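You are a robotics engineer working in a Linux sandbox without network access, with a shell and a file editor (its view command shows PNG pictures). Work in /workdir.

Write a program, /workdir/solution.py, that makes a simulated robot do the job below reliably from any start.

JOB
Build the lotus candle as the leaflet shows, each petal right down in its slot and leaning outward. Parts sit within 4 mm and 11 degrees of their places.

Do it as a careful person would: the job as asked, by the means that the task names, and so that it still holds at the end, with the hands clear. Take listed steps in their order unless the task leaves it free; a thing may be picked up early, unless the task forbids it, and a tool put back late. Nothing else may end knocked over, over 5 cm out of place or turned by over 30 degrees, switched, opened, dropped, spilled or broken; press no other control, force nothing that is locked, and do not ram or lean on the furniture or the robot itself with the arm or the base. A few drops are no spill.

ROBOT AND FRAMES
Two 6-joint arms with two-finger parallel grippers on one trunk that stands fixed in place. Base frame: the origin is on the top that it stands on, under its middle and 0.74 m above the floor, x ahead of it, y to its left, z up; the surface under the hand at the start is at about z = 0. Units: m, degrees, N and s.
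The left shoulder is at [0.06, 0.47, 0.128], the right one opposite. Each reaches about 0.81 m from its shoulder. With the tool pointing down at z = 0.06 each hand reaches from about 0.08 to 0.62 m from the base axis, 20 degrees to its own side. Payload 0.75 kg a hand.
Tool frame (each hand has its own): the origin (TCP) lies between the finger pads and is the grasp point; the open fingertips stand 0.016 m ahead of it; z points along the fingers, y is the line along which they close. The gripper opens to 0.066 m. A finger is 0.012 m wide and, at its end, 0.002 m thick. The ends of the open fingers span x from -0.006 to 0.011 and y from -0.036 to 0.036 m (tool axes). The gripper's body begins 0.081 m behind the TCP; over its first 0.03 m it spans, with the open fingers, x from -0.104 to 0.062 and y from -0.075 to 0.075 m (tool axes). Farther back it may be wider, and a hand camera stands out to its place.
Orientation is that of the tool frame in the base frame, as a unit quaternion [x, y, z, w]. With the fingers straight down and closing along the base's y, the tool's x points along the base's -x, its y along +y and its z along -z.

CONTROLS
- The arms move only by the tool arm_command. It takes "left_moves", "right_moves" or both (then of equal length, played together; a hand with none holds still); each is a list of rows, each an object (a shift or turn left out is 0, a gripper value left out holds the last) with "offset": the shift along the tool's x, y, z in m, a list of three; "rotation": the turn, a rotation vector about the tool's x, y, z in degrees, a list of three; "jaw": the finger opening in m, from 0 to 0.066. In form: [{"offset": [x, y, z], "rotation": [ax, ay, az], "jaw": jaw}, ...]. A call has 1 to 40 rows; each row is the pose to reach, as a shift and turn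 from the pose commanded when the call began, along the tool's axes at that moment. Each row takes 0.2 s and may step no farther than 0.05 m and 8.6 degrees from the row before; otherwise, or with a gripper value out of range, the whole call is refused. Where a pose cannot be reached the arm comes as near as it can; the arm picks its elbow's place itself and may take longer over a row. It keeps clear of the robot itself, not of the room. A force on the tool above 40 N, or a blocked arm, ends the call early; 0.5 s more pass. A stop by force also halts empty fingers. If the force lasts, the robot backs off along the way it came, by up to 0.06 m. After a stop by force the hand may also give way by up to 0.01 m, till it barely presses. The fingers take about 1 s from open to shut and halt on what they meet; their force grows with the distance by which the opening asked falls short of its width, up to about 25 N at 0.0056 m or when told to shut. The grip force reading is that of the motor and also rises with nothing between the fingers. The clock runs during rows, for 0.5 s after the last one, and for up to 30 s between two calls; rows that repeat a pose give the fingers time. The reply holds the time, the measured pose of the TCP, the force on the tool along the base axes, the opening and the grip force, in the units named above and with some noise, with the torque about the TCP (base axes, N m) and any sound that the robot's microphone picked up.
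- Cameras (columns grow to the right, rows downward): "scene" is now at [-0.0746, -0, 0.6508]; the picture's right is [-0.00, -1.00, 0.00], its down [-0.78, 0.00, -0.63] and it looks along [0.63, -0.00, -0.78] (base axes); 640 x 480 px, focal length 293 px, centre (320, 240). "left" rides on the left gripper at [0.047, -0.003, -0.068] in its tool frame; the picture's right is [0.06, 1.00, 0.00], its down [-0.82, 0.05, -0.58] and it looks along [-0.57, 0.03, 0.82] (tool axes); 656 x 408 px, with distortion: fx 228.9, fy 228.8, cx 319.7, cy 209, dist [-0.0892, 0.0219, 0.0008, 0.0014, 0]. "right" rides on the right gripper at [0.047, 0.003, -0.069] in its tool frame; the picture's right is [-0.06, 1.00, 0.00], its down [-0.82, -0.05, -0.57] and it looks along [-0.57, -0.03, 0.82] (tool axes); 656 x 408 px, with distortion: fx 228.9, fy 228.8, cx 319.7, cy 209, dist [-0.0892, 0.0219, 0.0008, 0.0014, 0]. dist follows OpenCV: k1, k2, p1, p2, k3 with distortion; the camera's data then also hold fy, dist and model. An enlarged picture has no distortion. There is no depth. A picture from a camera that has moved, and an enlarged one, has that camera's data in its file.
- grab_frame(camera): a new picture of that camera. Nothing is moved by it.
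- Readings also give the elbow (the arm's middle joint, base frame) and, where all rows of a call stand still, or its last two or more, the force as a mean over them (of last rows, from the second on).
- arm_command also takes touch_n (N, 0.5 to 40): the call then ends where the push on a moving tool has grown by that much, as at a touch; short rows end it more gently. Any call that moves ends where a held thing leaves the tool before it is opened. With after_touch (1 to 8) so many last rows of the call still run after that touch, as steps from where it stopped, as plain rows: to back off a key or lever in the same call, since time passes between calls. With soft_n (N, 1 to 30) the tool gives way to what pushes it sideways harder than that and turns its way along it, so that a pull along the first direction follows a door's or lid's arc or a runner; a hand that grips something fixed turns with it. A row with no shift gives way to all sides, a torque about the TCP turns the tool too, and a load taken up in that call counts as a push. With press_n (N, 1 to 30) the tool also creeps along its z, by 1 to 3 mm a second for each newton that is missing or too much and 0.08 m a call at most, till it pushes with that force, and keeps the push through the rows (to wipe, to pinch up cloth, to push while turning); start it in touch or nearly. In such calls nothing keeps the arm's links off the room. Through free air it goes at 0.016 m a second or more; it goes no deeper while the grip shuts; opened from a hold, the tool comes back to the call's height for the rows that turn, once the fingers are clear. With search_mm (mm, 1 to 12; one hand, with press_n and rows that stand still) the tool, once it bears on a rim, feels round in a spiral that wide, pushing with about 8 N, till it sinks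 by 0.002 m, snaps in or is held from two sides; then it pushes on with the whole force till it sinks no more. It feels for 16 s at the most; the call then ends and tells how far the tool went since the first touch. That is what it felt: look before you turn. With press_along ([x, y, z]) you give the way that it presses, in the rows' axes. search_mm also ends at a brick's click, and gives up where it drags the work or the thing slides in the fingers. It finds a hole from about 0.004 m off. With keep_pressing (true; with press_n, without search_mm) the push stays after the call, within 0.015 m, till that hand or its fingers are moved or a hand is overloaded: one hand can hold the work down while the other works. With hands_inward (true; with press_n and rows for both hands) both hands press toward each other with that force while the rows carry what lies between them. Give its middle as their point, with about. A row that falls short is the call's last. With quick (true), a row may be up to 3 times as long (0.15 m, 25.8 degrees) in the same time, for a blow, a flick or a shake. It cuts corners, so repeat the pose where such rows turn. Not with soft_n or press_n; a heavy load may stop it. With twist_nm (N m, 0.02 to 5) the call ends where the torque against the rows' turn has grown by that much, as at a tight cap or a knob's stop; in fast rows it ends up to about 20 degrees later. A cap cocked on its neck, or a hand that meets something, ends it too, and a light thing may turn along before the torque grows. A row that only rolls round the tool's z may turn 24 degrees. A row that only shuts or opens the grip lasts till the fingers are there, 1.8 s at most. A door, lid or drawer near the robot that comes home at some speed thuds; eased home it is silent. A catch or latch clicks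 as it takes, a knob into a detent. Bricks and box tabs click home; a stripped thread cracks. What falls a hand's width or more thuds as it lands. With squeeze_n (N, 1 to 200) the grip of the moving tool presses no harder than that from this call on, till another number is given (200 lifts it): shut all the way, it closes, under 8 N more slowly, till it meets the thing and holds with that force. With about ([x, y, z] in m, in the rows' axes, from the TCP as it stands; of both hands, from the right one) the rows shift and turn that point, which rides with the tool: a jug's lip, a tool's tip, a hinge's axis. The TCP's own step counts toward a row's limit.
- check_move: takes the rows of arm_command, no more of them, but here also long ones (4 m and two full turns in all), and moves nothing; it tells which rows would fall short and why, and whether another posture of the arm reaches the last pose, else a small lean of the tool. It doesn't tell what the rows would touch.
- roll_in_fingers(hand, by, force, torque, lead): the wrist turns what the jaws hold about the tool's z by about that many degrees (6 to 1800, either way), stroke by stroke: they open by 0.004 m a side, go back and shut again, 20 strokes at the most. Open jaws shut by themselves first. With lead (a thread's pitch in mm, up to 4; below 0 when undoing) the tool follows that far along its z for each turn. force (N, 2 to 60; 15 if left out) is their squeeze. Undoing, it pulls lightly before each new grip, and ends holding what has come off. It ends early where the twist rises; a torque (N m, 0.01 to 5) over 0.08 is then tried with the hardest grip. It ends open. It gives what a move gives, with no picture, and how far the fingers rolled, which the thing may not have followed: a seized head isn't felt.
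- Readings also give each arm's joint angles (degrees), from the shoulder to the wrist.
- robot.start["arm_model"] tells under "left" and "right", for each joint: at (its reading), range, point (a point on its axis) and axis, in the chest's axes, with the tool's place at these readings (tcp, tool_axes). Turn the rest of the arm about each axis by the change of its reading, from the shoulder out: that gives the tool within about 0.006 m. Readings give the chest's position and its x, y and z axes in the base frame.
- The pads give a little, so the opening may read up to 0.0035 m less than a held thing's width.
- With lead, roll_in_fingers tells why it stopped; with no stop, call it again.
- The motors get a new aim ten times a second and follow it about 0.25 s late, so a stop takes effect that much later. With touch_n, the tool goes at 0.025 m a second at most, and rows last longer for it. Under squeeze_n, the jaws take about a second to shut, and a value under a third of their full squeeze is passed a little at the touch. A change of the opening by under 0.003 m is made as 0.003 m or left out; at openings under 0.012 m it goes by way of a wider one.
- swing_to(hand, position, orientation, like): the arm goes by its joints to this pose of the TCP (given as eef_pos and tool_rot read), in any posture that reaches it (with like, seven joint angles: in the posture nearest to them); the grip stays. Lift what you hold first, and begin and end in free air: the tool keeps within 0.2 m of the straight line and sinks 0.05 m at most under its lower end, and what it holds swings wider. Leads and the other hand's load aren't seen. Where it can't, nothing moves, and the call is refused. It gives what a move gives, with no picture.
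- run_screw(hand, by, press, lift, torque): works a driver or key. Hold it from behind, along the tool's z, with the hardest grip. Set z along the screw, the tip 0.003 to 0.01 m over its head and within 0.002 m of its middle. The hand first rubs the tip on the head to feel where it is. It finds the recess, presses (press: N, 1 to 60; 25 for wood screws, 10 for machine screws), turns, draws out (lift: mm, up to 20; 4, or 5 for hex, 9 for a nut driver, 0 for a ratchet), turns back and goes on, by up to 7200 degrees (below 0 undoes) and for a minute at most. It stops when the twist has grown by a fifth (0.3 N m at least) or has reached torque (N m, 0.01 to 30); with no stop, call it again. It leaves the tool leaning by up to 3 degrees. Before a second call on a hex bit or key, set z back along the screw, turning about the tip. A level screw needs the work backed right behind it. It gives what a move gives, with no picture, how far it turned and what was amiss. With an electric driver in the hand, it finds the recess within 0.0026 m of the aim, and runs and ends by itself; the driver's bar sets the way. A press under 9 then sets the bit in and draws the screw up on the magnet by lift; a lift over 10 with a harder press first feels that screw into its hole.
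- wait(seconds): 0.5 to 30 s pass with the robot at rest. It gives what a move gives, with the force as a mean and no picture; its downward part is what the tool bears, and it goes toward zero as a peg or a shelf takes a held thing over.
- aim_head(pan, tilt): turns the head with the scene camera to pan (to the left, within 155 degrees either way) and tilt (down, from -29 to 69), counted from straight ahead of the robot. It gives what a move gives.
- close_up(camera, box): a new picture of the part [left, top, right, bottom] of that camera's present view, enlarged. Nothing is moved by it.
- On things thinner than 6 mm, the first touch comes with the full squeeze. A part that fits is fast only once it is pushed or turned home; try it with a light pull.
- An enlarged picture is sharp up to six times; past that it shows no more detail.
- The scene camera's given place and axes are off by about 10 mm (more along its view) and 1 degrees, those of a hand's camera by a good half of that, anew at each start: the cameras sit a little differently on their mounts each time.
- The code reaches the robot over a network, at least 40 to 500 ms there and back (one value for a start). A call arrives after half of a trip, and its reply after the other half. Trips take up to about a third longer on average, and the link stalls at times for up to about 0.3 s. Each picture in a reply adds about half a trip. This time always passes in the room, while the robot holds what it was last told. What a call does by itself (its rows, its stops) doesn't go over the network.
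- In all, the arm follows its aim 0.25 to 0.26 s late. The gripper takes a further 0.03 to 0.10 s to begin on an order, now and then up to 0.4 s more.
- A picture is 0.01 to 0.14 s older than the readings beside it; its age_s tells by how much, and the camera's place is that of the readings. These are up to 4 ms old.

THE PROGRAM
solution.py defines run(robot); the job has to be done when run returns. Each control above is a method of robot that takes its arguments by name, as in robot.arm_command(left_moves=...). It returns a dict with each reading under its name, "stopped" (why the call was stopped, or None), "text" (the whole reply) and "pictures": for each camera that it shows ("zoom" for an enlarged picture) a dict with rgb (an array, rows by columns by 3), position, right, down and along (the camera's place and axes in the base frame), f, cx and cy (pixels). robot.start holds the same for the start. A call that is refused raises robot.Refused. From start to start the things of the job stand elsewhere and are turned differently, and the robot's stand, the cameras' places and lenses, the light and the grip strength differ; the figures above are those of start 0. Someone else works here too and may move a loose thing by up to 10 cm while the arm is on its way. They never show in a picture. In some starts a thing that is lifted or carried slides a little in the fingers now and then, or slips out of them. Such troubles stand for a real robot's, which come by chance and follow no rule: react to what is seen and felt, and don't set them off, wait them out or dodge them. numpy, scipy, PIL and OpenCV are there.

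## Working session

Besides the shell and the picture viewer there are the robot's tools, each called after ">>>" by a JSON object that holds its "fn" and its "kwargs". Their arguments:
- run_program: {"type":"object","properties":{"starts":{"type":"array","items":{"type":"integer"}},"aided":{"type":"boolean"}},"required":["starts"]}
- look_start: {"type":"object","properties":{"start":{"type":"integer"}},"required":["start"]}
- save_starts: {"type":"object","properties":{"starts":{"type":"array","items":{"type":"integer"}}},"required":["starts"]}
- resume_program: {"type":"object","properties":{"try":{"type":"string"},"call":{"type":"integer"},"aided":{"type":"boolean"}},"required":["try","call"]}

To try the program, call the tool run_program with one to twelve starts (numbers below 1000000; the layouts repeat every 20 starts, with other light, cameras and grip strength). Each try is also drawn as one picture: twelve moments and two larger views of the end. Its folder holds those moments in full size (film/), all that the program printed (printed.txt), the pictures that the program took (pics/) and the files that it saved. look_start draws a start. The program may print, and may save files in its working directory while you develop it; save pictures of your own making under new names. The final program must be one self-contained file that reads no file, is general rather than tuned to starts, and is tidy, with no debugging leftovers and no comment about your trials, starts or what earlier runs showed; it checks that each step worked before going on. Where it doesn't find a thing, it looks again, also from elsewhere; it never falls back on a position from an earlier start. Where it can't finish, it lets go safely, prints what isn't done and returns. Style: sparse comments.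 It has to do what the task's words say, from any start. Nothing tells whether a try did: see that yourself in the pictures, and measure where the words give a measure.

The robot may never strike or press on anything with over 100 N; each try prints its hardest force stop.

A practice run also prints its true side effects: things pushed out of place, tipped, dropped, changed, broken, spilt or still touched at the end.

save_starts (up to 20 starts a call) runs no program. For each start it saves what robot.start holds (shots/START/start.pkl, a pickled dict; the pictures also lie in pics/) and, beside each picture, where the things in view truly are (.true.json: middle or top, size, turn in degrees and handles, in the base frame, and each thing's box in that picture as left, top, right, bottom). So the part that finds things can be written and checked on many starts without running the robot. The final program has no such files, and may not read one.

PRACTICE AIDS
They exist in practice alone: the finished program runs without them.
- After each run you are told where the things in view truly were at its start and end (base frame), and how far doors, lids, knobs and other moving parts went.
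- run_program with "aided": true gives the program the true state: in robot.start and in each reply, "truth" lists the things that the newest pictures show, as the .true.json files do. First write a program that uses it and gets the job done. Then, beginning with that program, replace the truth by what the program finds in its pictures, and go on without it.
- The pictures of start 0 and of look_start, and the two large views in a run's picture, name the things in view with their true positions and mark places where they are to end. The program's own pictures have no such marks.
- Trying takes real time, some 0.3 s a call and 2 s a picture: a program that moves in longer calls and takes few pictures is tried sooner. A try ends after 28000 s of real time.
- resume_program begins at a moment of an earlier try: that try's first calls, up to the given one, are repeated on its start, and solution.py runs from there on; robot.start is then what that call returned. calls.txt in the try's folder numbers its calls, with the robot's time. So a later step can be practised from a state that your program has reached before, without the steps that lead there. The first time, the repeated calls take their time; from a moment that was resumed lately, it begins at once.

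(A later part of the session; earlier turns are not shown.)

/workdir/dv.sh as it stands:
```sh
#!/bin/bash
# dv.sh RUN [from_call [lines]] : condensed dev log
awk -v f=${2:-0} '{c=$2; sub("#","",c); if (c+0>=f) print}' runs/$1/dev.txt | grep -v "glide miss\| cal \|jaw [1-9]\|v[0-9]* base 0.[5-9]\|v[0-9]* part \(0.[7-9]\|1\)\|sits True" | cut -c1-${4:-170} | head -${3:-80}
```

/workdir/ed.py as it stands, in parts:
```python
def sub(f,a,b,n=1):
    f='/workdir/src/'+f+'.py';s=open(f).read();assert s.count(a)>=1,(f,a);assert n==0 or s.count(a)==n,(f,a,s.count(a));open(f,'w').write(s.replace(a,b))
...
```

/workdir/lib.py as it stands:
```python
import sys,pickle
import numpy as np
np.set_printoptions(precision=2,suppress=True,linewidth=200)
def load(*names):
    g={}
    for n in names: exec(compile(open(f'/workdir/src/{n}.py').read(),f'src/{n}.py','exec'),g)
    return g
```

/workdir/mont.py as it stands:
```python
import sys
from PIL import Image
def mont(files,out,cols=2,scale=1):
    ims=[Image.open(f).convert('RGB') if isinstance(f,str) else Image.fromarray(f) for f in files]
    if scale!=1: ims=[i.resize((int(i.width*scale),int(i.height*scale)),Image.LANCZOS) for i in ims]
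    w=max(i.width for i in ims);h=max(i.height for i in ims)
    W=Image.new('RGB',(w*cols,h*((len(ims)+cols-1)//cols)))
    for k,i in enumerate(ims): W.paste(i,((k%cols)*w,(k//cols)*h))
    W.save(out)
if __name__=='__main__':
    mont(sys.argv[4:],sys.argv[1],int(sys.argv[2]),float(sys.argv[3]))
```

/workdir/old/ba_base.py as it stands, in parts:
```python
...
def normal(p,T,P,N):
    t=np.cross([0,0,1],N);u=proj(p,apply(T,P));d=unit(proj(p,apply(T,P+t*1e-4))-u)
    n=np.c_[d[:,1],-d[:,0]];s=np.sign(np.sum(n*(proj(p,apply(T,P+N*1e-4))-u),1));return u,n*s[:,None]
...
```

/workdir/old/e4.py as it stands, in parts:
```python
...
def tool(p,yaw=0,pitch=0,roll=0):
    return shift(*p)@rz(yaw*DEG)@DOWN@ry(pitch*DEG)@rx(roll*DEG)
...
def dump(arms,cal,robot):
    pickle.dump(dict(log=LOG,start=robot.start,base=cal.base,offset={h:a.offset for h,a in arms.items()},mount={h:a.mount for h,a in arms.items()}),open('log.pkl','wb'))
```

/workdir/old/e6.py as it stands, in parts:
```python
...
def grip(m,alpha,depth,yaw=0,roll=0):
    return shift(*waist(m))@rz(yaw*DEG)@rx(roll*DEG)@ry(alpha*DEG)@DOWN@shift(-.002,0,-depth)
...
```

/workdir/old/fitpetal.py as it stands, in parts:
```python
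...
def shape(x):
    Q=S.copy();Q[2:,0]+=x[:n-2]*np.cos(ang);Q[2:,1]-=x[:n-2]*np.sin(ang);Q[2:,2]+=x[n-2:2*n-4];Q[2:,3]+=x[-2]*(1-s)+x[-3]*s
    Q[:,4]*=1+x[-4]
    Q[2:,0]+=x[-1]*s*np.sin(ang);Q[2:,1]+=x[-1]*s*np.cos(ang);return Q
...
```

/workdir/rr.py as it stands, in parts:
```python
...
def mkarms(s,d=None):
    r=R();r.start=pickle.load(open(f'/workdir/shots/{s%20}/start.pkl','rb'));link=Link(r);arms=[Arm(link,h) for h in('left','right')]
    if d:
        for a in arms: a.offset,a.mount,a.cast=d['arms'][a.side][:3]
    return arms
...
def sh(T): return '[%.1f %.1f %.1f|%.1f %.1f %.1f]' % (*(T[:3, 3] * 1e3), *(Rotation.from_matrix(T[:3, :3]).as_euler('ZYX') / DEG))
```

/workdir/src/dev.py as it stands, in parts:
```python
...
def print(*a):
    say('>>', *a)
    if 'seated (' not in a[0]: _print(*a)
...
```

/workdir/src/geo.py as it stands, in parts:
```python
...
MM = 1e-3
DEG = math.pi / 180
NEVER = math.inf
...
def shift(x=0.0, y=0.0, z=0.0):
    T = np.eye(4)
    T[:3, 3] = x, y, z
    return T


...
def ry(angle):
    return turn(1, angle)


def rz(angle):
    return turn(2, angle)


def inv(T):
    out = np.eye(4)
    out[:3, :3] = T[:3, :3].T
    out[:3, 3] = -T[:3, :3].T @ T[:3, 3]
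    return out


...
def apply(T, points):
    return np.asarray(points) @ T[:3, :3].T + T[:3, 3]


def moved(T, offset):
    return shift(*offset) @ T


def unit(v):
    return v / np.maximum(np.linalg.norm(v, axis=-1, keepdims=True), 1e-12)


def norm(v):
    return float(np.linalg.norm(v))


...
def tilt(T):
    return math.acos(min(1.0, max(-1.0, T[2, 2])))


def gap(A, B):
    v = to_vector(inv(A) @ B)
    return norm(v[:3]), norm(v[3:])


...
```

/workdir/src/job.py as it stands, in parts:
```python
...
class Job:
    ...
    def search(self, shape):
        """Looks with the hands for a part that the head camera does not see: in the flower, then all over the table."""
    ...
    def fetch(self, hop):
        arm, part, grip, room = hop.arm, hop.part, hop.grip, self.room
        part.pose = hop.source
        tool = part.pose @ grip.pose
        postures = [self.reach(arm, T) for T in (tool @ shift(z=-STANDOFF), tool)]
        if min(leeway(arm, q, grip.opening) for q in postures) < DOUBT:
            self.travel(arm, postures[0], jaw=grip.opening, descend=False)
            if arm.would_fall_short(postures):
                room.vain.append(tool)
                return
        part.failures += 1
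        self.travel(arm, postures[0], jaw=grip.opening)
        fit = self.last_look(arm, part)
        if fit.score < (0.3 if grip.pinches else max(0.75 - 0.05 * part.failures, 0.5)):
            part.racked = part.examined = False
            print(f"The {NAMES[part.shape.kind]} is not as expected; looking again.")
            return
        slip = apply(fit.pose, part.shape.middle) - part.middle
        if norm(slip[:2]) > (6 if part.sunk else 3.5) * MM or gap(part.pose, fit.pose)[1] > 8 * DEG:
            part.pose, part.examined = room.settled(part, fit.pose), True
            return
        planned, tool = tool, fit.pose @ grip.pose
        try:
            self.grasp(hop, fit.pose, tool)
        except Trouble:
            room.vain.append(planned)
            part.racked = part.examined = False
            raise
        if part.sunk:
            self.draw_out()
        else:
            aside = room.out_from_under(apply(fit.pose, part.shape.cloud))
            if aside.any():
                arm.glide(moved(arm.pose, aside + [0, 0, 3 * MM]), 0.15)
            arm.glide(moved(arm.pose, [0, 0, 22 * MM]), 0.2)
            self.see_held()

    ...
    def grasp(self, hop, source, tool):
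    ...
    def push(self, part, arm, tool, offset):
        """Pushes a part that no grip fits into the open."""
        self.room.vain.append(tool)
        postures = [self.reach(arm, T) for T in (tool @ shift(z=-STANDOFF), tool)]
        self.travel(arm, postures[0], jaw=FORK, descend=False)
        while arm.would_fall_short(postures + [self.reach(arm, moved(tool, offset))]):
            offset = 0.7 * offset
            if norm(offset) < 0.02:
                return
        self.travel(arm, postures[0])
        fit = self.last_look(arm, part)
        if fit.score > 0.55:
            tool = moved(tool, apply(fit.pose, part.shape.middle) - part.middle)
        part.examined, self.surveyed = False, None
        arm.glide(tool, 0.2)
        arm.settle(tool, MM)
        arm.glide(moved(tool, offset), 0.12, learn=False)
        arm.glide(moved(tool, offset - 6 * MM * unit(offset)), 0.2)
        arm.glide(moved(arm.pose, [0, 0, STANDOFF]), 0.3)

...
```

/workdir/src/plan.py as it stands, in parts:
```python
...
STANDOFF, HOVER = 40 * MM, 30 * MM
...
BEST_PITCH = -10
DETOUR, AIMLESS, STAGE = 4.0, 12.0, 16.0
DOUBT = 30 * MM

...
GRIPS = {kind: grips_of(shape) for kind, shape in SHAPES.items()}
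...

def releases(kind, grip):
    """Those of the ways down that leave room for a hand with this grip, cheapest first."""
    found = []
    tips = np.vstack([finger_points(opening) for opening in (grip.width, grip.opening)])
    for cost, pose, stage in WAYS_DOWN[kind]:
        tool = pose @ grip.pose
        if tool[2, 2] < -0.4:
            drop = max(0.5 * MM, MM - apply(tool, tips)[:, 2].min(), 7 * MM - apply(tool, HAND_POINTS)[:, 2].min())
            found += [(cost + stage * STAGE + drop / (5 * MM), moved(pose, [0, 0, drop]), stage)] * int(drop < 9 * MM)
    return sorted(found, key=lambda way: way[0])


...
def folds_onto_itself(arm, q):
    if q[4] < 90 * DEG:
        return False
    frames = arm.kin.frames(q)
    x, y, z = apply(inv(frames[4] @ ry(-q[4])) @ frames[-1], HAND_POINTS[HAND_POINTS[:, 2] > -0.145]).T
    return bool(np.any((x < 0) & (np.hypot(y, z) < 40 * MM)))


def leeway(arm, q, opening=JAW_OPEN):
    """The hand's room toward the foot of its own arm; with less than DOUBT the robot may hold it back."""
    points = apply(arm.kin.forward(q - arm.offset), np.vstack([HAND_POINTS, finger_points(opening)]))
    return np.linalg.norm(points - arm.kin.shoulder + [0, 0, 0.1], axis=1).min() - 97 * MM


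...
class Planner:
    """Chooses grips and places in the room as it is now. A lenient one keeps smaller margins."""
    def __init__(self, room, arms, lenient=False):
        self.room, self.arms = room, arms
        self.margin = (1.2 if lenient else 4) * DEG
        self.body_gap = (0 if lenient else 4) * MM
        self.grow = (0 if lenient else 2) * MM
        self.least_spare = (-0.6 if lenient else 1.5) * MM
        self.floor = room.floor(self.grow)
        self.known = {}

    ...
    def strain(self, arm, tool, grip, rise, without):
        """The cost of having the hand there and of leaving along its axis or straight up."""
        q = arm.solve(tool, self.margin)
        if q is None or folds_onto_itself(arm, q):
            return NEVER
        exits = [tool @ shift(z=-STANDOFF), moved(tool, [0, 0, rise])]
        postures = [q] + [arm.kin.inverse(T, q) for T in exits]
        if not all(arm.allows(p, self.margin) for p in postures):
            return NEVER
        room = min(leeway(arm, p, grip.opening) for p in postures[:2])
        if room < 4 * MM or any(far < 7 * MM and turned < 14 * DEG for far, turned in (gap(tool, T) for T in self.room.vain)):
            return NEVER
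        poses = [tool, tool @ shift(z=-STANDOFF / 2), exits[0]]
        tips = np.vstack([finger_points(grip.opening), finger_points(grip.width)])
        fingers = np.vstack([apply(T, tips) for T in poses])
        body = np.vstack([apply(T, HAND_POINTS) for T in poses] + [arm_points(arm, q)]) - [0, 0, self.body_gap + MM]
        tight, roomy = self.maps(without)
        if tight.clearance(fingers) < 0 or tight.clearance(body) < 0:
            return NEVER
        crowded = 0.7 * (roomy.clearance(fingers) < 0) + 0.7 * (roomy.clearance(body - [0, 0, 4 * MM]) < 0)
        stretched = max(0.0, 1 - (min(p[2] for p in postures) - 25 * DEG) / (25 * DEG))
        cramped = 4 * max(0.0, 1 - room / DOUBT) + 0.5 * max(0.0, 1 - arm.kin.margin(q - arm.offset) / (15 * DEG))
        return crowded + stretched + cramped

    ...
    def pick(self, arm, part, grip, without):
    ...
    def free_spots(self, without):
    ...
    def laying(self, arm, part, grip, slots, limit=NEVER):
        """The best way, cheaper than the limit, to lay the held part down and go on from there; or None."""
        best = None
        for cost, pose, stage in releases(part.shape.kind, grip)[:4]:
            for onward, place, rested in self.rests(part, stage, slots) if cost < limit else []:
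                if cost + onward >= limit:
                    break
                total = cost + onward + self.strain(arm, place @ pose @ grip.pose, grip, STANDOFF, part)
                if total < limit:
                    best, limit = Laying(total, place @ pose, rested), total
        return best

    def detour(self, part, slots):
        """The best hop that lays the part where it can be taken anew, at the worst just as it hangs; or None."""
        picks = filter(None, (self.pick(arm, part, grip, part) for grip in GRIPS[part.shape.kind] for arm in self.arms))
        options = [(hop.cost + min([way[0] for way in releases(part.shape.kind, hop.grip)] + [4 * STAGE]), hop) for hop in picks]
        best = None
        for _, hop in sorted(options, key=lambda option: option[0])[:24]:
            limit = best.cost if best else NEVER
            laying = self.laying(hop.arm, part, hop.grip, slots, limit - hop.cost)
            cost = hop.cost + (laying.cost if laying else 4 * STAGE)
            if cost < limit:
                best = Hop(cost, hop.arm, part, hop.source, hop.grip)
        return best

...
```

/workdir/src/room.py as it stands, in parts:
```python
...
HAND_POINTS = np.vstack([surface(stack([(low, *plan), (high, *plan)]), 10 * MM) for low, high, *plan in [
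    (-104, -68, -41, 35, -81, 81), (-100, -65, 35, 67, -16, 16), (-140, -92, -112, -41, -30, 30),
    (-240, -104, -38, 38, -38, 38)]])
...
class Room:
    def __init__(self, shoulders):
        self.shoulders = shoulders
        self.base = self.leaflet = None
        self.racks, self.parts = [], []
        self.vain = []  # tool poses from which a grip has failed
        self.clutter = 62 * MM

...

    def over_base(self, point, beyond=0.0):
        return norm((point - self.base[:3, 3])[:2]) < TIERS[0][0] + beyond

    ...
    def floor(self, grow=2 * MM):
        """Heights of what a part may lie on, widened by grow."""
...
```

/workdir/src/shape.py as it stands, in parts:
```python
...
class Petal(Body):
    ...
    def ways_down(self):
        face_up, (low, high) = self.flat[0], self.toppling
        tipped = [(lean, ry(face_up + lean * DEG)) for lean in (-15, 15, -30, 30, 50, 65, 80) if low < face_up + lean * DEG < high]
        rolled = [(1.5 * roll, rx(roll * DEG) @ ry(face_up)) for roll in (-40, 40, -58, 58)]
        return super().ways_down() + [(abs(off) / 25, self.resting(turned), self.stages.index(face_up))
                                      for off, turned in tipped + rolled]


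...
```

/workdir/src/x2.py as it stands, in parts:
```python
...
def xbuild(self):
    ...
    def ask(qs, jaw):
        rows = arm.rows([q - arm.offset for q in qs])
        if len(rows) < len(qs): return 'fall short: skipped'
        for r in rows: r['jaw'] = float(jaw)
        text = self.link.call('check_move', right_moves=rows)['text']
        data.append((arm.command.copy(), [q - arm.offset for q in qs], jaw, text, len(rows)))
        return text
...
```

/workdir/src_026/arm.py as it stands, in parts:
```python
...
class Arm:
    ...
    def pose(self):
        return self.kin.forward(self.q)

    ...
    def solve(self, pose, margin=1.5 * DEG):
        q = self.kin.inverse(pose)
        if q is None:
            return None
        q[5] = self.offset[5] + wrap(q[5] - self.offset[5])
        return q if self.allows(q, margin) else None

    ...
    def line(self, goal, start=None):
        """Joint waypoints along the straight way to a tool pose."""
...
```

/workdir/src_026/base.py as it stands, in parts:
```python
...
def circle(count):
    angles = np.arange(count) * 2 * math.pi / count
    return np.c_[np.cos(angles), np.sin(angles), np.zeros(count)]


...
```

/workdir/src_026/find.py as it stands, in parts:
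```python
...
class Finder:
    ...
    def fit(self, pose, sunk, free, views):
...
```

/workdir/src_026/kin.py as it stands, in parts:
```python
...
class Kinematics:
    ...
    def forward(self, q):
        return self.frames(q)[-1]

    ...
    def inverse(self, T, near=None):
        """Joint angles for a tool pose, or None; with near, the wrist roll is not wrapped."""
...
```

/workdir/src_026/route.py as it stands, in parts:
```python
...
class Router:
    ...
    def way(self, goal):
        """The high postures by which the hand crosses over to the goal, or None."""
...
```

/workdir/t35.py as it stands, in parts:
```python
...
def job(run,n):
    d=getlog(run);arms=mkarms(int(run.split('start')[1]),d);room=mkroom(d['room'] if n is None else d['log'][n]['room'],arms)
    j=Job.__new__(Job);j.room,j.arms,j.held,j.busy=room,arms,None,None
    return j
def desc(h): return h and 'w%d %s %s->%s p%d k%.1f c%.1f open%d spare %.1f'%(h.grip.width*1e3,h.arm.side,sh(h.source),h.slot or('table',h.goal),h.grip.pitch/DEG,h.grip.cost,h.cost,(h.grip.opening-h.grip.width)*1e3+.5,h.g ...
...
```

>>> {"fn": "run_program", "kwargs": {"starts": [16]}}

```text
start 16: the program ran to its end; ended at 434 s after 744 calls; force stops 0; side effects: none; picture: runs/031_start16/film.png
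truly, at the start (base frame, m): lotus base middle [0.35, -0.088, 0.026], turned -99.0 degrees; lotus petal middle [0.221, 0.233, 0.035], turned -75.0 degrees; lotus petal middle [0.239, 0.166, 0.035], turned -75.0 degrees; lotus petal middle [0.258, 0.098, 0.035], turned -75.0 degrees; lotus petal middle [0.288, 0.252, 0.035], turned -75.0 degrees; lotus petal middle [0.307, 0.184, 0.035], turned -75.0 degrees; lotus petal middle [0.325, 0.117, 0.035], turned -75.0 degrees; lotus petal middle [0.569, 0.14, 0.002], turned -134.0 degrees; lotus petal middle [0.388, 0.153, 0.035], turned -75.0 degrees; lotus petal middle [0.243, -0.302, 0.039], turned -86.0 degrees; lotus petal middle [0.248, -0.372, 0.039], turned -86.0 degrees; lotus petal middle [0.195, -0.476, 0.002], turned 158.0 degrees; lotus petal middle [0.313, -0.297, 0.039], turned -86.0 degrees; lotus petal middle [0.318, -0.367, 0.039], turned -86.0 degrees; lotus petal middle [0.322, -0.437, 0.039], turned -86.0 degrees; lotus petal middle [0.376, -0.284, 0.038], turned -86.0 degrees
truly, at the end (base frame, m): lotus base middle [0.35, -0.088, 0.026], turned -99.0 degrees; lotus petal middle [0.221, 0.233, 0.035], turned -75.0 degrees; lotus petal middle [0.239, 0.166, 0.035], turned -75.0 degrees; lotus petal middle [0.258, 0.098, 0.035], turned -75.0 degrees; lotus petal middle [0.288, 0.252, 0.035], turned -75.0 degrees; lotus petal middle [0.307, 0.184, 0.035], turned -75.0 degrees; lotus petal middle [0.325, 0.117, 0.035], turned -75.0 degrees; lotus petal middle [0.569, 0.14, 0.002], turned -134.0 degrees; lotus petal middle [0.388, 0.153, 0.035], turned -75.0 degrees; lotus petal middle [0.243, -0.302, 0.039], turned -86.0 degrees; lotus petal middle [0.248, -0.372, 0.039], turned -86.0 degrees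; lotus petal middle [0.195, -0.476, 0.002], turned 158.0 degrees; lotus petal middle [0.313, -0.297, 0.039], turned -86.0 degrees; lotus petal middle [0.318, -0.367, 0.039], turned -86.0 degrees; lotus petal middle [0.322, -0.437, 0.039], turned -86.0 degrees; lotus petal middle [0.376, -0.284, 0.038], turned -86.0 degrees
Not seated: blue petal 1, blue petal 3, blue petal 5, blue petal 7, blue petal 2, blue petal 4, blue petal 6, blue petal 8, pink petal 2, pink petal 4, pink petal 6, pink petal 1, pink petal 3, pink petal 5, white petal 1, white petal 2, white petal 3, white petal 4, candle 1
time 433 calls 744 seated 0
```

```bash
cd /workdir && ./dv.sh 028_start67 420 22 | cut -c1-140; grep -E "plan|lay|Trouble|seated" runs/028_start67/dev.txt | cut -c1-140 | grep -v "p161 k2.3\|lay .52.5 -230.0 1[23]" | awk '$1>1700' | head -20
```

```text
 799.7 #420 plan 8s w16 right L [52.5 -230.0 11.5|-0.0 -60.8 180.0]->('table', ('pink', 4)) p161 k2.3 c10.1 open13
 820.1 #427   jaw 0.0 -> 15.3
 821.9 #429 lay [52.5 -230.0 13.2|-0.0 -60.8 180.0]
 836.8 #434 plan 5s w16 right L [52.5 -230.0 11.5|-0.0 -60.8 180.0]->('table', ('pink', 4)) p161 k2.3 c10.1 open13
 851.3 #440   jaw 0.0 -> 15.3
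 853.0 #442 lay [52.5 -230.0 13.0|-0.0 -60.8 180.0]
 866.4 #447 plan 6s w16 right L [52.5 -230.0 11.5|-0.0 -60.8 180.0]->('table', ('pink', 4)) p161 k2.3 c10.1 open13
 883.8 #455   jaw 0.0 -> 15.3
 885.5 #457 lay [52.5 -230.0 13.2|-0.0 -60.8 180.0]
 893.5 #459 lay [52.5 -230.0 12.0|-0.0 -60.8 180.0]
 906.8 #464 plan 5s w16 right L [52.5 -230.0 11.5|-0.0 -60.8 180.0]->('table', ('pink', 4)) p161 k2.3 c10.1 open13
 921.7 #470   jaw 0.0 -> 15.3
 923.5 #472 lay [52.5 -230.0 12.8|-0.0 -60.8 180.0]
 937.0 #477 plan 7s w16 right L [52.5 -230.0 11.5|-0.0 -60.8 180.0]->('table', ('pink', 4)) p161 k2.3 c10.1 open13
 955.2 #485   jaw 0.0 -> 15.3
 957.0 #487 lay [52.5 -230.0 12.8|-0.0 -60.8 180.0]
 970.2 #492 plan 6s w16 right L [52.5 -230.0 11.5|-0.0 -60.8 180.0]->('table', ('pink', 4)) p161 k2.3 c10.1 open13
 986.1 #499   jaw 0.0 -> 15.3
 988.0 #501 lay [52.5 -230.0 12.2|-0.0 -60.8 180.0]
1002.6 #506 plan 7s w16 right L [52.5 -230.0 11.5|-0.0 -60.8 180.0]->('table', ('pink', 4)) p161 k2.3 c10.1 open13
1018.5 #512   jaw 0.0 -> 15.3
1020.2 #514 lay [52.5 -230.0 13.1|-0.0 -60.8 180.0]
2720.8 #1236 lay [369.9 172.5 61.7|-120.0 46.2 -180.0]
2736.5 #1239 lay [369.9 172.5 61.7|-120.0 46.2 -180.0]
2769.0 #1250 plan 0s w37 left L [350.1 139.5 2.1|62.7 68.0 0.9]->('pink', 4) p-29 k0.0 c1.1 open13
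2814.8 #1283 >> The pink petal is seated (14 of 19).
2821.0 #1291 survey 2s v349 2 whR(360,-238) whR(373,-342) whR(366,-290) whR(380,-394) waL(79,-117) seated 14
2821.0 #1291 plan 1s w31 right R [354.3 -238.9 8.1|6.6 3.6 0.1]->('white', 1) p-10 k0.6 c0.6 open13
2851.3 #1309 >> The white petal is seated (15 of 19).
2851.3 #1309 plan 1s w31 right R [361.2 -291.3 8.1|8.4 3.4 0.2]->('white', 3) p-10 k0.6 c0.7 open13
2880.3 #1327 >> The white petal is seated (16 of 19).
2880.3 #1327 plan 0s w31 right R [368.1 -343.7 8.1|8.5 3.5 -0.0]->('white', 0) p-10 k0.0 c1.4 open13
2910.7 #1349 >> The white petal is seated (17 of 19).
2910.7 #1349 plan 0s w31 right R [374.7 -395.9 8.1|9.9 3.6 -0.1]->('white', 2) p0 k0.0 c1.0 open13
2944.5 #1370 >> The white petal is seated (18 of 19).
2954.3 #1379 survey 1s v382 2 waL(79,-117) seated 18
2965.0 #1383 plan 1s w31 right L [79.8 -117.6 0.0|45.7 0.1 0.2]->('wax', 0) p-10 k0.0 c0.0 open13
2997.4 #1408 >> The candle is seated (19 of 19).
3003.2 #1416 survey 1s v395 2  seated 19
```

```bash
cd /workdir && cat > t39.py <<'E'
from rr import *
import re
from scipy.optimize import least_squares
D=pickle.load(open('runs/031_start16/checks.pkl','rb'));arm=mkarms(16)[1];K=arm.kin
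print(collections.Counter(re.sub(r'[-\d.]+','N',t)[:90] for _,_,_,t,_ in D).most_common(6))
B=[];OK=[]
for c,qs,jaw,t,n in D:
    A,Z=K.forward(qs[0]),K.forward(qs[1])
    if 'fall short' not in t: OK.append((Z,jaw,qs[1]));continue
    m=re.search(r"short: row 2 \(row 2: the arm would meet the robot's body; short by ([\d.]+) m and ([\d.]+)",t)
    if m:
        T=moved(Z,unit((A-Z)[:3,3])*float(m[1]));B.append((T,jaw,K.inverse(T,qs[1]),Z))
print(len(OK),len(B))
lw=lambda L:np.array([leeway(arm,x[2],x[1]) for x in L])*1e3
print(np.percentile(lw(B),[0,5,25,50,75,95,100]),np.percentile(lw(OK),[0,5,25,50,75,95,100]))
pickle.dump((B,OK),open('v/bound.pkl','wb'))
import matplotlib;matplotlib.use('Agg');import matplotlib.pyplot as plt
P=np.array([apply(inv(T),K.shoulder-[0,0,.1]) for T,*_ in B])*1e3;c=lw(B)
f,a=plt.subplots(2,2,figsize=(13,11))
a[0,0].scatter(P[:,0],P[:,1],c=P[:,2]);a[0,1].scatter(P[:,0],P[:,2],c=c);a[1,0].scatter(P[:,1],P[:,2],c=c);a[1,1].scatter(np.hypot(P[:,0],P[:,1]),P[:,2],c=np.abs(np.arctan2(P[:,1],P[:,0])))
for x in a.flat:x.set_aspect(1)
plt.tight_layout();plt.savefig('v/a.png',dpi=80)
E
python t39.py
```

```text
[("right hand would fall short: row N (row N: the arm would meet the robot's body; short by N", 558), ('every row is in reach', 58), ("right hand would fall short: row N, N (row N: the arm would meet the robot's body; short b", 44), ('right hand would fall short: row N, N (row N: joint N at its end (N is at the shoulder); s', 18)]
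58 558
[-11.92  -0.76  11.57  18.23  25.4   33.39  49.06] [-7.32 -1.91  9.21 14.46 17.39 19.32 19.67]Traceback (most recent call last):
  File "/workdir/t39.py", line 17, in <module>
    import matplotlib;matplotlib.use('Agg');import matplotlib.pyplot as plt
    ^^^^^^^^^^^^^^^^^
ModuleNotFoundError: No module named 'matplotlib'
```

```bash
cd /workdir && grep -E "#42[0-9] " runs/028_start67/dev.txt | cut -c1-120; cat > t40.py <<'E'
from t35 import *
import sys
j=job('028_start67',int(sys.argv[1]));room=j.room
p=[p for p in room.parts if p.shape.kind=='pink' and not p.sunk][0];p.examined=True;print(sh(p.pose),len(room.seated))
pl=Planner(room,j.arms)
hs=sorted(filter(None,(pl.pick(a,p,g,p) for g in GRIPS['pink'] for a in j.arms)),key=lambda h:h.cost)
for h in hs:
    R=releases('pink',h.grip)
    if R and R[0][2]==0:
        l=pl.laying(h.arm,p,h.grip,[('pink',4)]);print(desc(h)[:10],desc(h)[-45:],[(round(c,1),s) for c,_,s in R[:4]],l and round(l.cost,1))
print('ideal')
for g in GRIPS['pink']:
    if g.cost in(0,1,4):
        R=releases('pink',g);T=p.pose@g.pose
        if R and R[0][2]==0 and T[2,2]<-.45: print(round(g.width*1e3),round(g.pitch/DEG),g.pose[0,0]>0,'tilt %.0f'%(180-tilt(T)/DEG),'hand %.0f'%(apply(T,HAND_POINTS)[:,2].min()*1e3),[(round(c,1),s,round(180-tilt(P@g.pose)/DEG),round(apply(P@g.pose,HAND_POINTS)[:,2].min()*1e3)) for c,P,s in R[:2] if s==0])
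E
python t40.py $(grep -E "#42[0-9] .* v[0-9]+ part" runs/028_start67/dev.txt | grep -o " v[0-9]* " | head -1 | tr -d ' v') | cut -c1-170 | head -40
```

```text
 799.7 #420   glide miss [0.8 0.  1.8]
 799.7 #420 plan 8s w16 right L [52.5 -230.0 11.5|-0.0 -60.8 180.0]->('table', ('pink', 4)) p161 k2.3 c10.1 open13
 812.8 #422   v148 part 0.99 n90 [-0.6 -0.1 -0.8|0.1 -1.2 0.5]
 820.1 #427   jaw 0.0 -> 15.3
 821.9 #429   v149 part 1.00 n70 [1.7 -1.5 -0.0|1.7 2.0 1.3]
 821.9 #429 lay [52.5 -230.0 13.2|-0.0 -60.8 180.0]
[52.5 -230.0 11.5|-0.0 -60.8 180.0] 13
w16 right  table', None) p160 k1.0 c1.5 open13 spare 6.3 [(2.7, 0), (16.1, 1)] 15.6
w16 right  table', None) p170 k1.0 c2.2 open13 spare 6.5 [(2.7, 0), (np.float64(16.2), 1)] 15.4
w16 right  table', None) p160 k1.5 c2.3 open13 spare 3.7 [(2.7, 0), (16.1, 1)] 15.4
w16 right  table', None) p160 k1.5 c2.3 open13 spare 3.7 [(2.7, 0), (16.1, 1)] 15.6
w16 right  table', None) p169 k1.3 c2.7 open13 spare 5.4 [(2.7, 0), (np.float64(16.2), 1)] 15.4
w16 right  table', None) p169 k1.3 c2.7 open13 spare 5.4 [(2.7, 0), (np.float64(16.2), 1)] 15.1
w16 right  table', None) p170 k1.5 c3.1 open13 spare 3.5 [(2.7, 0), (16.1, 1)] 15.6
w16 right  table', None) p170 k1.5 c3.2 open13 spare 3.5 [(2.7, 0), (16.1, 1)] 15.4
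w16 right  table', None) p161 k2.3 c4.7 open13 spare 1.7 [(2.7, 0), (16.1, 1)] 5.4
w16 right  table', None) p161 k2.3 c4.7 open13 spare 1.7 [(2.7, 0), (16.1, 1)] 15.6
w16 right  'table', None) p170 k2.3 c6.1 open6 spare 2.1 [(2.7, 0), (np.float64(16.3), 1)] 15.4
w16 right  'table', None) p161 k3.0 c6.7 open6 spare 1.6 [(2.7, 0), (16.1, 1)] 5.2
w16 right  'table', None) p161 k3.0 c6.7 open6 spare 1.6 [(2.7, 0), (16.1, 1)] 15.6
ideal
37 -180 True tilt 61 hand -50 [(2.7, 0, 46, 31), (np.float64(2.8), 0, 61, 7)]
37 -180 False tilt 61 hand -20 [(2.7, 0, 46, 14)]
37 170 True tilt 51 hand -25 [(2.7, 0, 56, 14)]
16 -180 True tilt 61 hand -41 [(2.1, 0, 61, 29), (2.7, 0, 46, 62)]
16 -180 False tilt 61 hand -12 [(2.7, 0, 46, 46), (np.float64(3.7), 0, 61, 7)]
16 160 True tilt 41 hand 11 [(2.7, 0, 66, 29)]
16 170 True tilt 51 hand -16 [(2.7, 0, 56, 45)]
16 170 False tilt 51 hand 5 [(2.7, 0, 56, 20)]
37 175 True tilt 56 hand -34 [(2.7, 0, 51, 26)]
37 175 False tilt 56 hand -9 [(np.float64(3.1), 0, 51, 7)]
37 165 True tilt 46 hand -7 [(2.7, 0, 61, 9)]
8 -180 True tilt 61 hand -24 [(2.1, 0, 61, 17), (2.7, 0, 46, 54)]
8 -180 False tilt 61 hand -24 [(2.1, 0, 61, 17), (2.7, 0, 46, 54)]
8 -180 True tilt 63 hand -33 [(2.1, 0, 63, 8), (2.7, 0, 49, 40)]
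8 -180 False tilt 63 hand -31 [(2.1, 0, 63, 9), (2.7, 0, 49, 43)]
8 180 True tilt 63 hand -31 [(2.1, 0, 63, 9), (2.7, 0, 49, 43)]
8 180 False tilt 63 hand -33 [(2.1, 0, 63, 8), (2.7, 0, 49, 40)]
```

```bash
cd /workdir && cat > t41.py <<'E'
from t35 import *
j=job('028_start67',148);room=j.room
p=[p for p in room.parts if p.shape.kind=='pink' and not p.sunk][0];p.examined=True
pl=Planner(room,j.arms);print(np.round(np.array(pl.free_spots(p))[:,:2]*1e3).tolist());print(np.round(j.arms[0].kin.limits/DEG) if hasattr(j.arms[0].kin,'limits') else vars(j.arms[0].kin).keys())
for g in GRIPS['pink']:
    if g.cost==1 and (round(g.pitch/DEG),g.pose[0,0]>0) in((160,True),(170,False)):
        c,P,s=releases('pink',g)[0]
        for a in j.arms:
            rows=[]
            for spot in pl.free_spots(p):
                r=''
                for yaw in range(0,360,30):
                    T=shift(*spot)@rz(yaw*DEG)@P@g.pose;q=a.kin.inverse(T)
                    r+='-' if q is None else 'j' if a.solve(T,pl.margin) is None else 'f' if folds_onto_itself(a,q) else 'c' if pl.strain(a,T,g,STANDOFF,p)==NEVER else 'O'
                rows.append(r)
            print(round(g.pitch/DEG),a.side,' '.join(rows))
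E
python t41.py; cat src/kin.py | sed -n 1,70p
```

```text
[[130.0, 20.0], [120.0, -40.0], [160.0, -160.0], [90.0, -230.0], [80.0, 70.0], [410.0, 240.0], [380.0, 110.0], [150.0, -100.0], [480.0, 260.0], [380.0, 290.0], [440.0, 300.0], [380.0, 190.0]]
[[-175.  175.]
 [-104.   70.]
 [   2.  178.]
 [-175.  175.]
 [-105.  126.]
 [-175.  175.]]
160 left cf----ccOOcc c-----cccccc -------jcccc --------cjc- cfj-jfcOOjOc OOOf--jfOOOj ccf----fcOOO c------ccccc OOcj----OOOj OOOfjjjfOOOj OOOfj--jOOOj Occj--jfOOOO
160 right ccccccc----j cccjOccj---f cOcOOOcfjjfc OOcjcOOfjjfO cccjccc----- --j--------- ccjcc------- cccOOccjjjjc ------------ ------------ ------------ -cjc--------
170 left cf---jcccccc c-----cccccc -------ccjcc --------cjc- cfjjjfcccjOc cccfj-jfOOOc ccf----ccOcc c------ccccc OOcf---jOOOO ccccfjfOOOOj ccOfj-jfOOOO cccf--jOOOcc
170 right ccccccc----f ccccOccj--jf cOcOcccfffcc OOcjOccccccO ccccccc----- --j--------- ccjcc------- cccOcccfjjfc ------------ ------------ ------------ -ccc--------


# ---------------------------------------------------------------- kinematics

JOINTS = [0, 1, 3, 4, 5, 6]
FLANGE = ry(90 * DEG)
ELBOW_LEAD = math.atan2(0.05955, 0.3)


class Kinematics:
    def __init__(self, start, side):
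        model = start["arm_model"][side]
        point = np.array(model["point"])
        self.sign = -1 if side == "left" else 1
        self.shoulder = point[1] + [0, 0, start["chest position"][2]]
        self.upper = norm(point[3] - point[1])
        self.fore = norm(point[5] - point[3])
        self.hand = norm(point[5] - model["tcp"])
        self.limits = np.array(model["range"])[JOINTS] * DEG

    def frames(self, q):
        s = self.sign
        waist = shift(*self.shoulder) @ rz(s * q[0])
        upper = waist @ ry(q[1] + ELBOW_LEAD)
        elbow = upper @ shift(z=self.upper) @ ry(q[2] - ELBOW_LEAD - 90 * DEG)
        fore = elbow @ shift(x=self.fore) @ rx(s * q[3])
        wrist = fore @ ry(q[4])
        roll = wrist @ rx(s * q[5])
        return waist, upper, elbow, fore, wrist, roll, roll @ shift(x=self.hand) @ FLANGE

    def forward(self, q):
        return self.frames(q)[-1]

    def axes(self, frames):
        s = self.sign
        return np.array([k * T[:3, i] for T, i, k in zip(frames, (2, 1, 1, 0, 1, 0), (s, 1, 1, s, 1, s))])

    def jacobian(self, q):
        frames = self.frames(q)
        axes = self.axes(frames)
        arms = frames[-1][:3, 3] - np.array([T[:3, 3] for T in frames[:6]])
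        return np.vstack([np.cross(axes, arms).T, axes.T])

    def inverse(self, T, near=None):
        """Joint angles for a tool pose, or None; with near, the wrist roll is not wrapped."""
        w = T[:3, 3] - self.hand * T[:3, 2] - self.shoulder
        azimuth, out, far = math.atan2(w[1], w[0]), math.hypot(w[0], w[1]), norm(w)
        bend = (far ** 2 - self.upper ** 2 - self.fore ** 2) / (2 * self.upper * self.fore)
        if abs(bend) > 0.995:
            return None
        bend = math.acos(bend)
        lean = math.atan2(out, w[2]) - math.atan2(self.fore * math.sin(bend), self.upper + self.fore * math.cos(bend))
        W = (rz(azimuth) @ ry(lean + bend - 90 * DEG)).T[:3, :3] @ T[:3, :3] @ FLANGE[:3, :3].T
        s = self.sign
        q = np.array([s * azimuth, lean - ELBOW_LEAD, bend + ELBOW_LEAD, s * math.atan2(W[1, 0], -W[2, 0]),
                      math.acos(min(1.0, max(-1.0, W[0, 0]))), s * math.atan2(W[0, 1], W[0, 2])])
        if near is not None:
            q[5] = near[5] + wrap(q[5] - near[5])
        return q

    def margin(self, q):
        return -1.0 if q is None else float(np.min(np.minimum(q - self.limits[:, 0], self.limits[:, 1] - q)))

    def measured(self, reading, side):
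        q = np.array(reading[side + "_joint angles"])[JOINTS] * DEG
        miss = np.array(reading[side + "_eef_pos"]) - self.forward(q)[:3, 3]
        J = self.jacobian(q)[:3]
        return q + J.T @ np.linalg.solve(J @ J.T + 0.02 * np.eye(3), miss)
```

```bash
cd /workdir && cat > t42.py <<'E'
from rr import *
from scipy.optimize import least_squares
B,OK=pickle.load(open('v/bound.pkl','rb'));arm=mkarms(16)[1];K=arm.kin
Ts=np.array([b[0] for b in B]);jaw=np.array([b[1] for b in B]);S=K.shoulder*[1,1,0]
def dist(p,Ts):
    z0,z1=p[:2];C=p[2:].reshape(-1,4)
    W=np.einsum('nij,kj->nki',Ts[:,:3,:3],C[:,:3])+Ts[:,None,:3,3]-S
    W[...,2]-=np.clip(W[...,2],min(z0,z1),max(z0,z1))
    return np.linalg.norm(W,axis=-1)-C[:,3]
rng=np.random.default_rng(0)
for k in(1,2,3,5):
    best=None
    for it in range(25):
        p0=np.r_[0,rng.uniform(.02,.12),np.c_[rng.normal(0,.03,(k,2)),rng.uniform(-.15,0,k),np.full(k,.13)].ravel()]
        r=least_squares(lambda p:np.r_[dist(p,Ts).min(1)*1e3,(p-p0)*3],p0,loss='soft_l1',max_nfev=60)
        if best is None or r.cost<best.cost: best=r
    d=dist(best.x,Ts);print(k,np.round(best.x[:2]*1e3),np.round(best.x[2:].reshape(-1,4)*1e3).tolist(),np.bincount(d.argmin(1)),np.percentile(d.min(1)*1e3,[1,10,50,90,99]).round(1),[np.median(d.min(1)[jaw==j]*1e3).round(1) for j in(.013,.05,.066)])
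E
python t42.py
```

```text
1 [-19. -19.] [[-9.0, -1.0, -68.0, 209.0]] [558] [-30.3 -16.6  -0.1  12.1  23.8] [np.float64(0.1), np.float64(-0.9), np.float64(0.8)]
2 [ 0. 36.] [[-2.0, 36.0, -49.0, 154.0], [-1.0, -33.0, -58.0, 159.0]] [239 319] [-15.2  -8.4   0.1  14.   32.9] [np.float64(0.4), np.float64(-1.4), np.float64(0.7)]
3 [ 0. 39.] [[-8.0, -2.0, -133.0, 192.0], [-1.0, 40.0, -39.0, 146.0], [0.0, -39.0, -42.0, 148.0]] [ 97 213 248] [-16.   -8.1  -0.1   9.4  23.7] [np.float64(-0.3), np.float64(-0.3), np.float64(0.3)]
5 [ 0. 49.] [[3.0, -39.0, -19.0, 133.0], [-131.0, -17.0, -174.0, 141.0], [-1.0, -35.0, -77.0, 158.0], [-1.0, 38.0, -66.0, 152.0], [-4.0, 34.0, 2.0, 126.0]] [118  15 187 178  60] [-13.6  -7.4   0.    8.1  18.9] [np.float64(0.2), np.float64(-0.3), np.float64(0.0)]
```

```bash
cd /workdir && cat > t43.py <<'E'
from rr import *
B,OK=pickle.load(open('v/bound.pkl','rb'));arm=mkarms(16)[1];K=arm.kin
s=np.array([norm((b[0]-b[3])[:3,3]) for b in B])*1e3;print(np.histogram(s,np.arange(0,95,3))[0])
lw=np.array([leeway(arm,b[2],b[1]) for b in B])*1e3;Q=np.array([b[2] for b in B])/DEG;z=np.array([b[0][2,3] for b in B])*1e3
im=np.full((800,1400,3),255,np.uint8)
for i,(n,x) in enumerate([('short',s),('z',z)]+[('q%d'%k,Q[:,k]) for k in range(6)]):
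    ox,oy=350*(i%4),400*(i//4);cv2.putText(im,'%s %.0f..%.0f'%(n,x.min(),x.max()),(ox+10,oy+20),0,.6,(0,0,0))
    for a,b in zip(x,lw): cv2.circle(im,(int(ox+15+(a-x.min())/np.ptp(x)*320),int(oy+310-b*5.5)),2,(200,0,0),-1)
    cv2.line(im,(ox,oy+310),(ox+340,oy+310),(0,0,255))
cv2.imwrite('v/a.png',im)
E
python t43.py
```

```text
[ 1 18 24 33 26 26 34 33 32 38 29 32 31 26 22 21 27 24 24 17 11 14  7  5  1  0  0  0  1  1  0]
```

View /workdir/v/a.png

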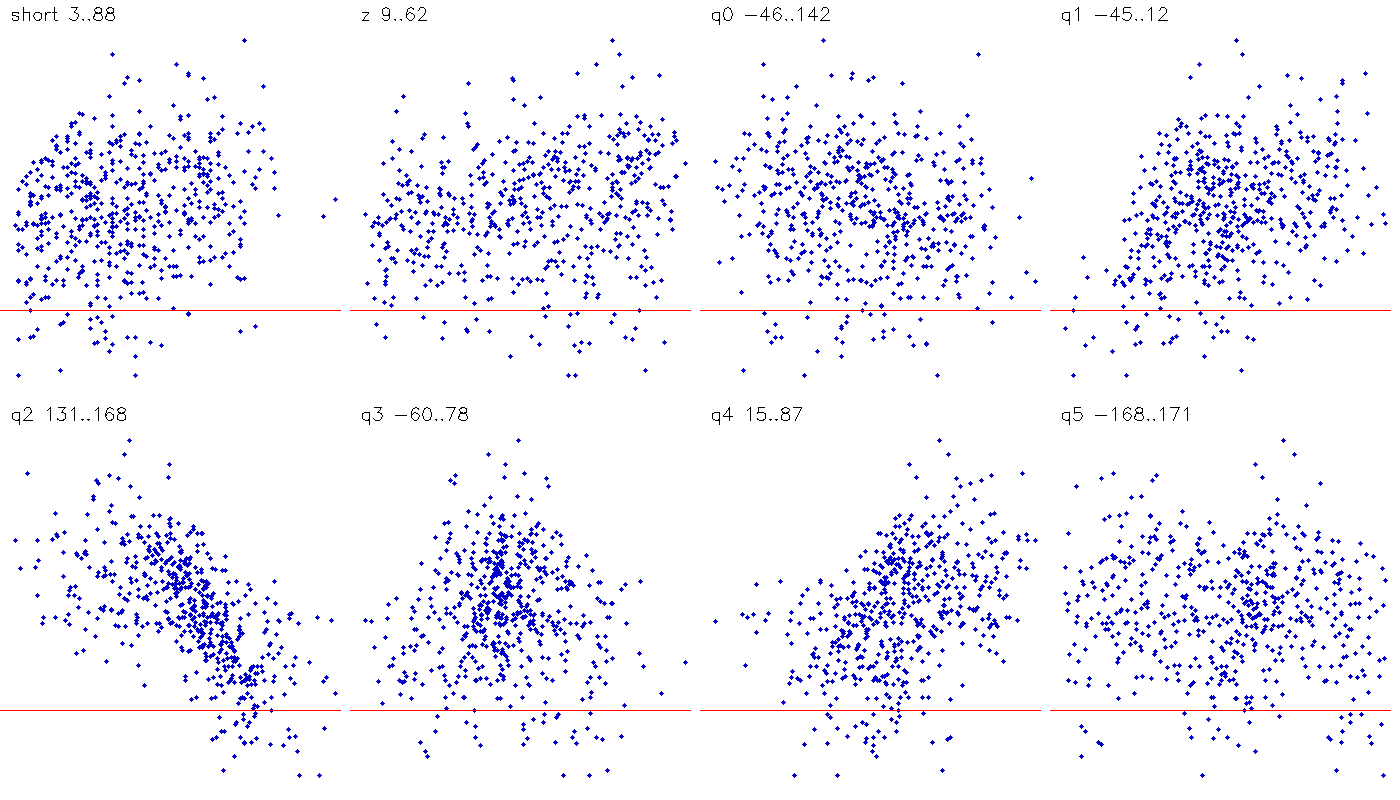

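```bash
cd /workdir && python - <<'E'
from ed import *
sub('shape','''        face_up, (low, high) = self.flat[0], self.toppling
        tipped = [(lean, ry(face_up + lean * DEG)) for lean in (-15, 15, -30, 30, 50, 65, 80) if low < face_up + lean * DEG < high]
''','''        face_up = self.flat[0]
        tipped = [((pitch - face_up) / DEG, ry(pitch)) for pitch in np.linspace(*self.toppling, 12)]
''')
sub('plan','DETOUR, AIMLESS, STAGE = 4.0, 12.0, 16.0','DETOUR, AIMLESS, STAGE = 4.0, 12.0, 20.0')
sub('plan','DOUBT = 30 * MM','DOUBT = 40 * MM')
sub('plan','def releases(kind, grip):','def releases(kind, grip, slant=62 * DEG):')
sub('plan','''        if tool[2, 2] < -0.4:
            drop''','''        if -tool[2, 2] > math.cos(slant):
            drop''')
sub('plan','''        self.floor = room.floor(self.grow)
''','''        self.slant = (74 if lenient else 62) * DEG
        self.floor = room.floor(self.grow)
''')
sub('plan','in releases(part.shape.kind, grip)[:4]','in releases(part.shape.kind, grip, self.slant)[:4]')
sub('plan','''        options = [(hop.cost + min([way[0] for way in releases(part.shape.kind, hop.grip)] + [4 * STAGE]), hop) for hop in picks]
''','''        options = [(hop.cost + min([way[0] for way in releases(part.shape.kind, hop.grip, self.slant)] + [4 * STAGE]), hop)
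                   for hop in picks]
''')
sub('plan','''        if room < 4 * MM or any(far < 7 * MM and turned < 14 * DEG for far, turned in (gap(tool, T) for T in self.room.vain)):
''','''        if room < 8 * MM or self.room.is_vain(tool):
''')
sub('plan','cramped = 4 * max(0.0, 1 - room / DOUBT)','cramped = 8 * max(0.0, 1 - room / DOUBT) ** 1.5')
sub('room','''        self.vain = []  # tool poses from which a grip has failed
''','''        self.vain = []  # tool poses not to be tried again, each with the turn that counts as the same
''')
sub('room','''    def over_base(self''','''    def is_vain(self, tool):
        return any(norm((tool - other)[:3, 3]) < 7 * MM and gap(tool, other)[1] < turned for other, turned in self.vain)

    def over_base(self''')
sub('job','room.vain.append(tool)\n                return','room.vain.append((tool, 8 * DEG))\n                return')
sub('job','''        planned, tool = tool, fit.pose @ grip.pose
        try:
            self.grasp(hop, fit.pose, tool)
        except Trouble:
            room.vain.append(planned)
            part.racked = part.examined = False
            raise
''','''        room.vain.append((tool, 14 * DEG))
        try:
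            self.grasp(hop, fit.pose, fit.pose @ grip.pose)
        except Trouble:
            part.racked = part.examined = False
            raise
        if hop.slot or part.sunk:
            room.vain.pop()
''')
sub('job','self.room.vain.append(tool)','self.room.vain.append((tool, 14 * DEG))')
E
python t35.py 028_start67:148:3 026_start54::3 026_start56::2 026_start57::2 028_start62:80:0| cut -c1-200; sed -n '/def releases/,/return sorted/p' src/plan.py
```

```text
028_start67:148:3
   [('wax', '[80.0 -117.3 -0.0|51.3 -0.1 -0.5]'), ('pink', '[52.5 -230.0 11.5|-0.0 -60.8 180.0]')]
  hop 8s w16 right [52.5 -230.0 11.5|-0.0 -60.8 180.0]->('table', ('pink', 4)) p160 k1.0 c6.2 open13 spare 6.3
  lay 4s ('4.7', '[380.0 173.6 64.2|-90.0 39.9 180.0]', '[380.0 151.6 2.3|90.0 68.8 0.0]')
  hop 0s w37 left [380.0 151.6 2.3|90.0 68.8 0.0]->('pink', 4) p-30 k0.0 c1.1 open13 spare 4.1
  hop 1s w31 right [354.3 -239.0 8.1|6.5 3.5 0.1]->('white', 0) p-10 k0.3 c0.3 open13 spare 7.5
026_start54::3
   [('wax', '[149.8 0.2 -0.0|37.1 -0.3 -0.2]'), ('pink', '[230.0 -35.5 11.5|-108.8 -60.9 179.5]')]
  hop 15s w37 left [230.0 -35.5 11.5|-108.8 -60.9 179.5]->('table', ('pink', 0)) p119 k0.0 c23.0 open13 spare 1.0
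  lay 6s ('21.6', '[91.3 132.4 12.0|-60.0 -60.8 180.0]', '[91.3 132.4 11.5|-60.0 -60.8 180.0]')
  hop 10s w16 left [91.3 132.4 11.5|-60.0 -60.8 180.0]->('table', ('pink', 0)) p160 k1.0 c5.5 open13 spare 6.3
  lay 6s ('4.0', '[96.4 150.0 64.2|-0.0 39.9 180.0]', '[118.4 150.0 2.3|180.0 68.8 0.0]')
  hop 0s w37 left [118.4 150.0 2.3|180.0 68.8 0.0]->('pink', 0) p-30 k0.0 c1.1 open13 spare 4.1
026_start56::2
   [('pink', '[212.0 -443.4 2.0|-111.9 67.7 0.1]'), ('wax', '[171.6 -121.7 -0.0|18.8 -0.1 -0.2]')]
  hop 7s w48 right [212.0 -443.4 2.0|-111.9 67.7 0.1]->('table', ('pink', 2)) p-83 k4.0 c10.6 open13 spare 1.6
  lay 4s ('1.3', '[118.4 -180.0 3.5|180.0 68.8 0.0]', '[118.4 -180.0 2.3|180.0 68.8 0.0]')
  hop 0s w37 right [118.4 -180.0 2.3|180.0 68.8 0.0]->('pink', 2) p-30 k0.0 c1.1 open13 spare 4.1
026_start57::2
   [('wax', '[200.9 -111.8 -0.0|13.3 0.1 -0.1]'), ('white', '[113.1 -20.0 2.6|0.0 81.6 0.0]')]
  hop 9s w31 right [113.1 -20.0 2.6|0.0 81.6 0.0]->('table', ('white', 1)) p-80 k0.0 c7.8 open13 spare 3.7
  lay 5s ('7.7', '[515.7 -370.1 2.2|162.5 59.0 0.0]', '[515.7 -370.1 1.7|162.5 59.0 0.0]')
  hop 10s w31 right [515.7 -370.1 1.7|162.5 59.0 0.0]->('white', 1) p-25 k4.0 c7.6 open13 spare 4.0
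028_start62:80:0
   [('pink', '[119.4 -335.0 2.5|-20.1 69.3 1.6]'), ('wax', '[122.1 -110.3 0.0|83.8 0.0 0.1]'), ('blue', '[444.1 185.9 1.6|85.1 52.5 -0.7]')]
def releases(kind, grip, slant=62 * DEG):
    """Those of the ways down that leave room for a hand with this grip, cheapest first."""
    found = []
    tips = np.vstack([finger_points(opening) for opening in (grip.width, grip.opening)])
    for cost, pose, stage in WAYS_DOWN[kind]:
        tool = pose @ grip.pose
        if -tool[2, 2] > math.cos(slant):
            drop = max(0.5 * MM, MM - apply(tool, tips)[:, 2].min(), 7 * MM - apply(tool, HAND_POINTS)[:, 2].min())
            found += [(cost + stage * STAGE + drop / (5 * MM), moved(pose, [0, 0, drop]), stage)] * int(drop < 9 * MM)
    return sorted(found, key=lambda way: way[0])
```

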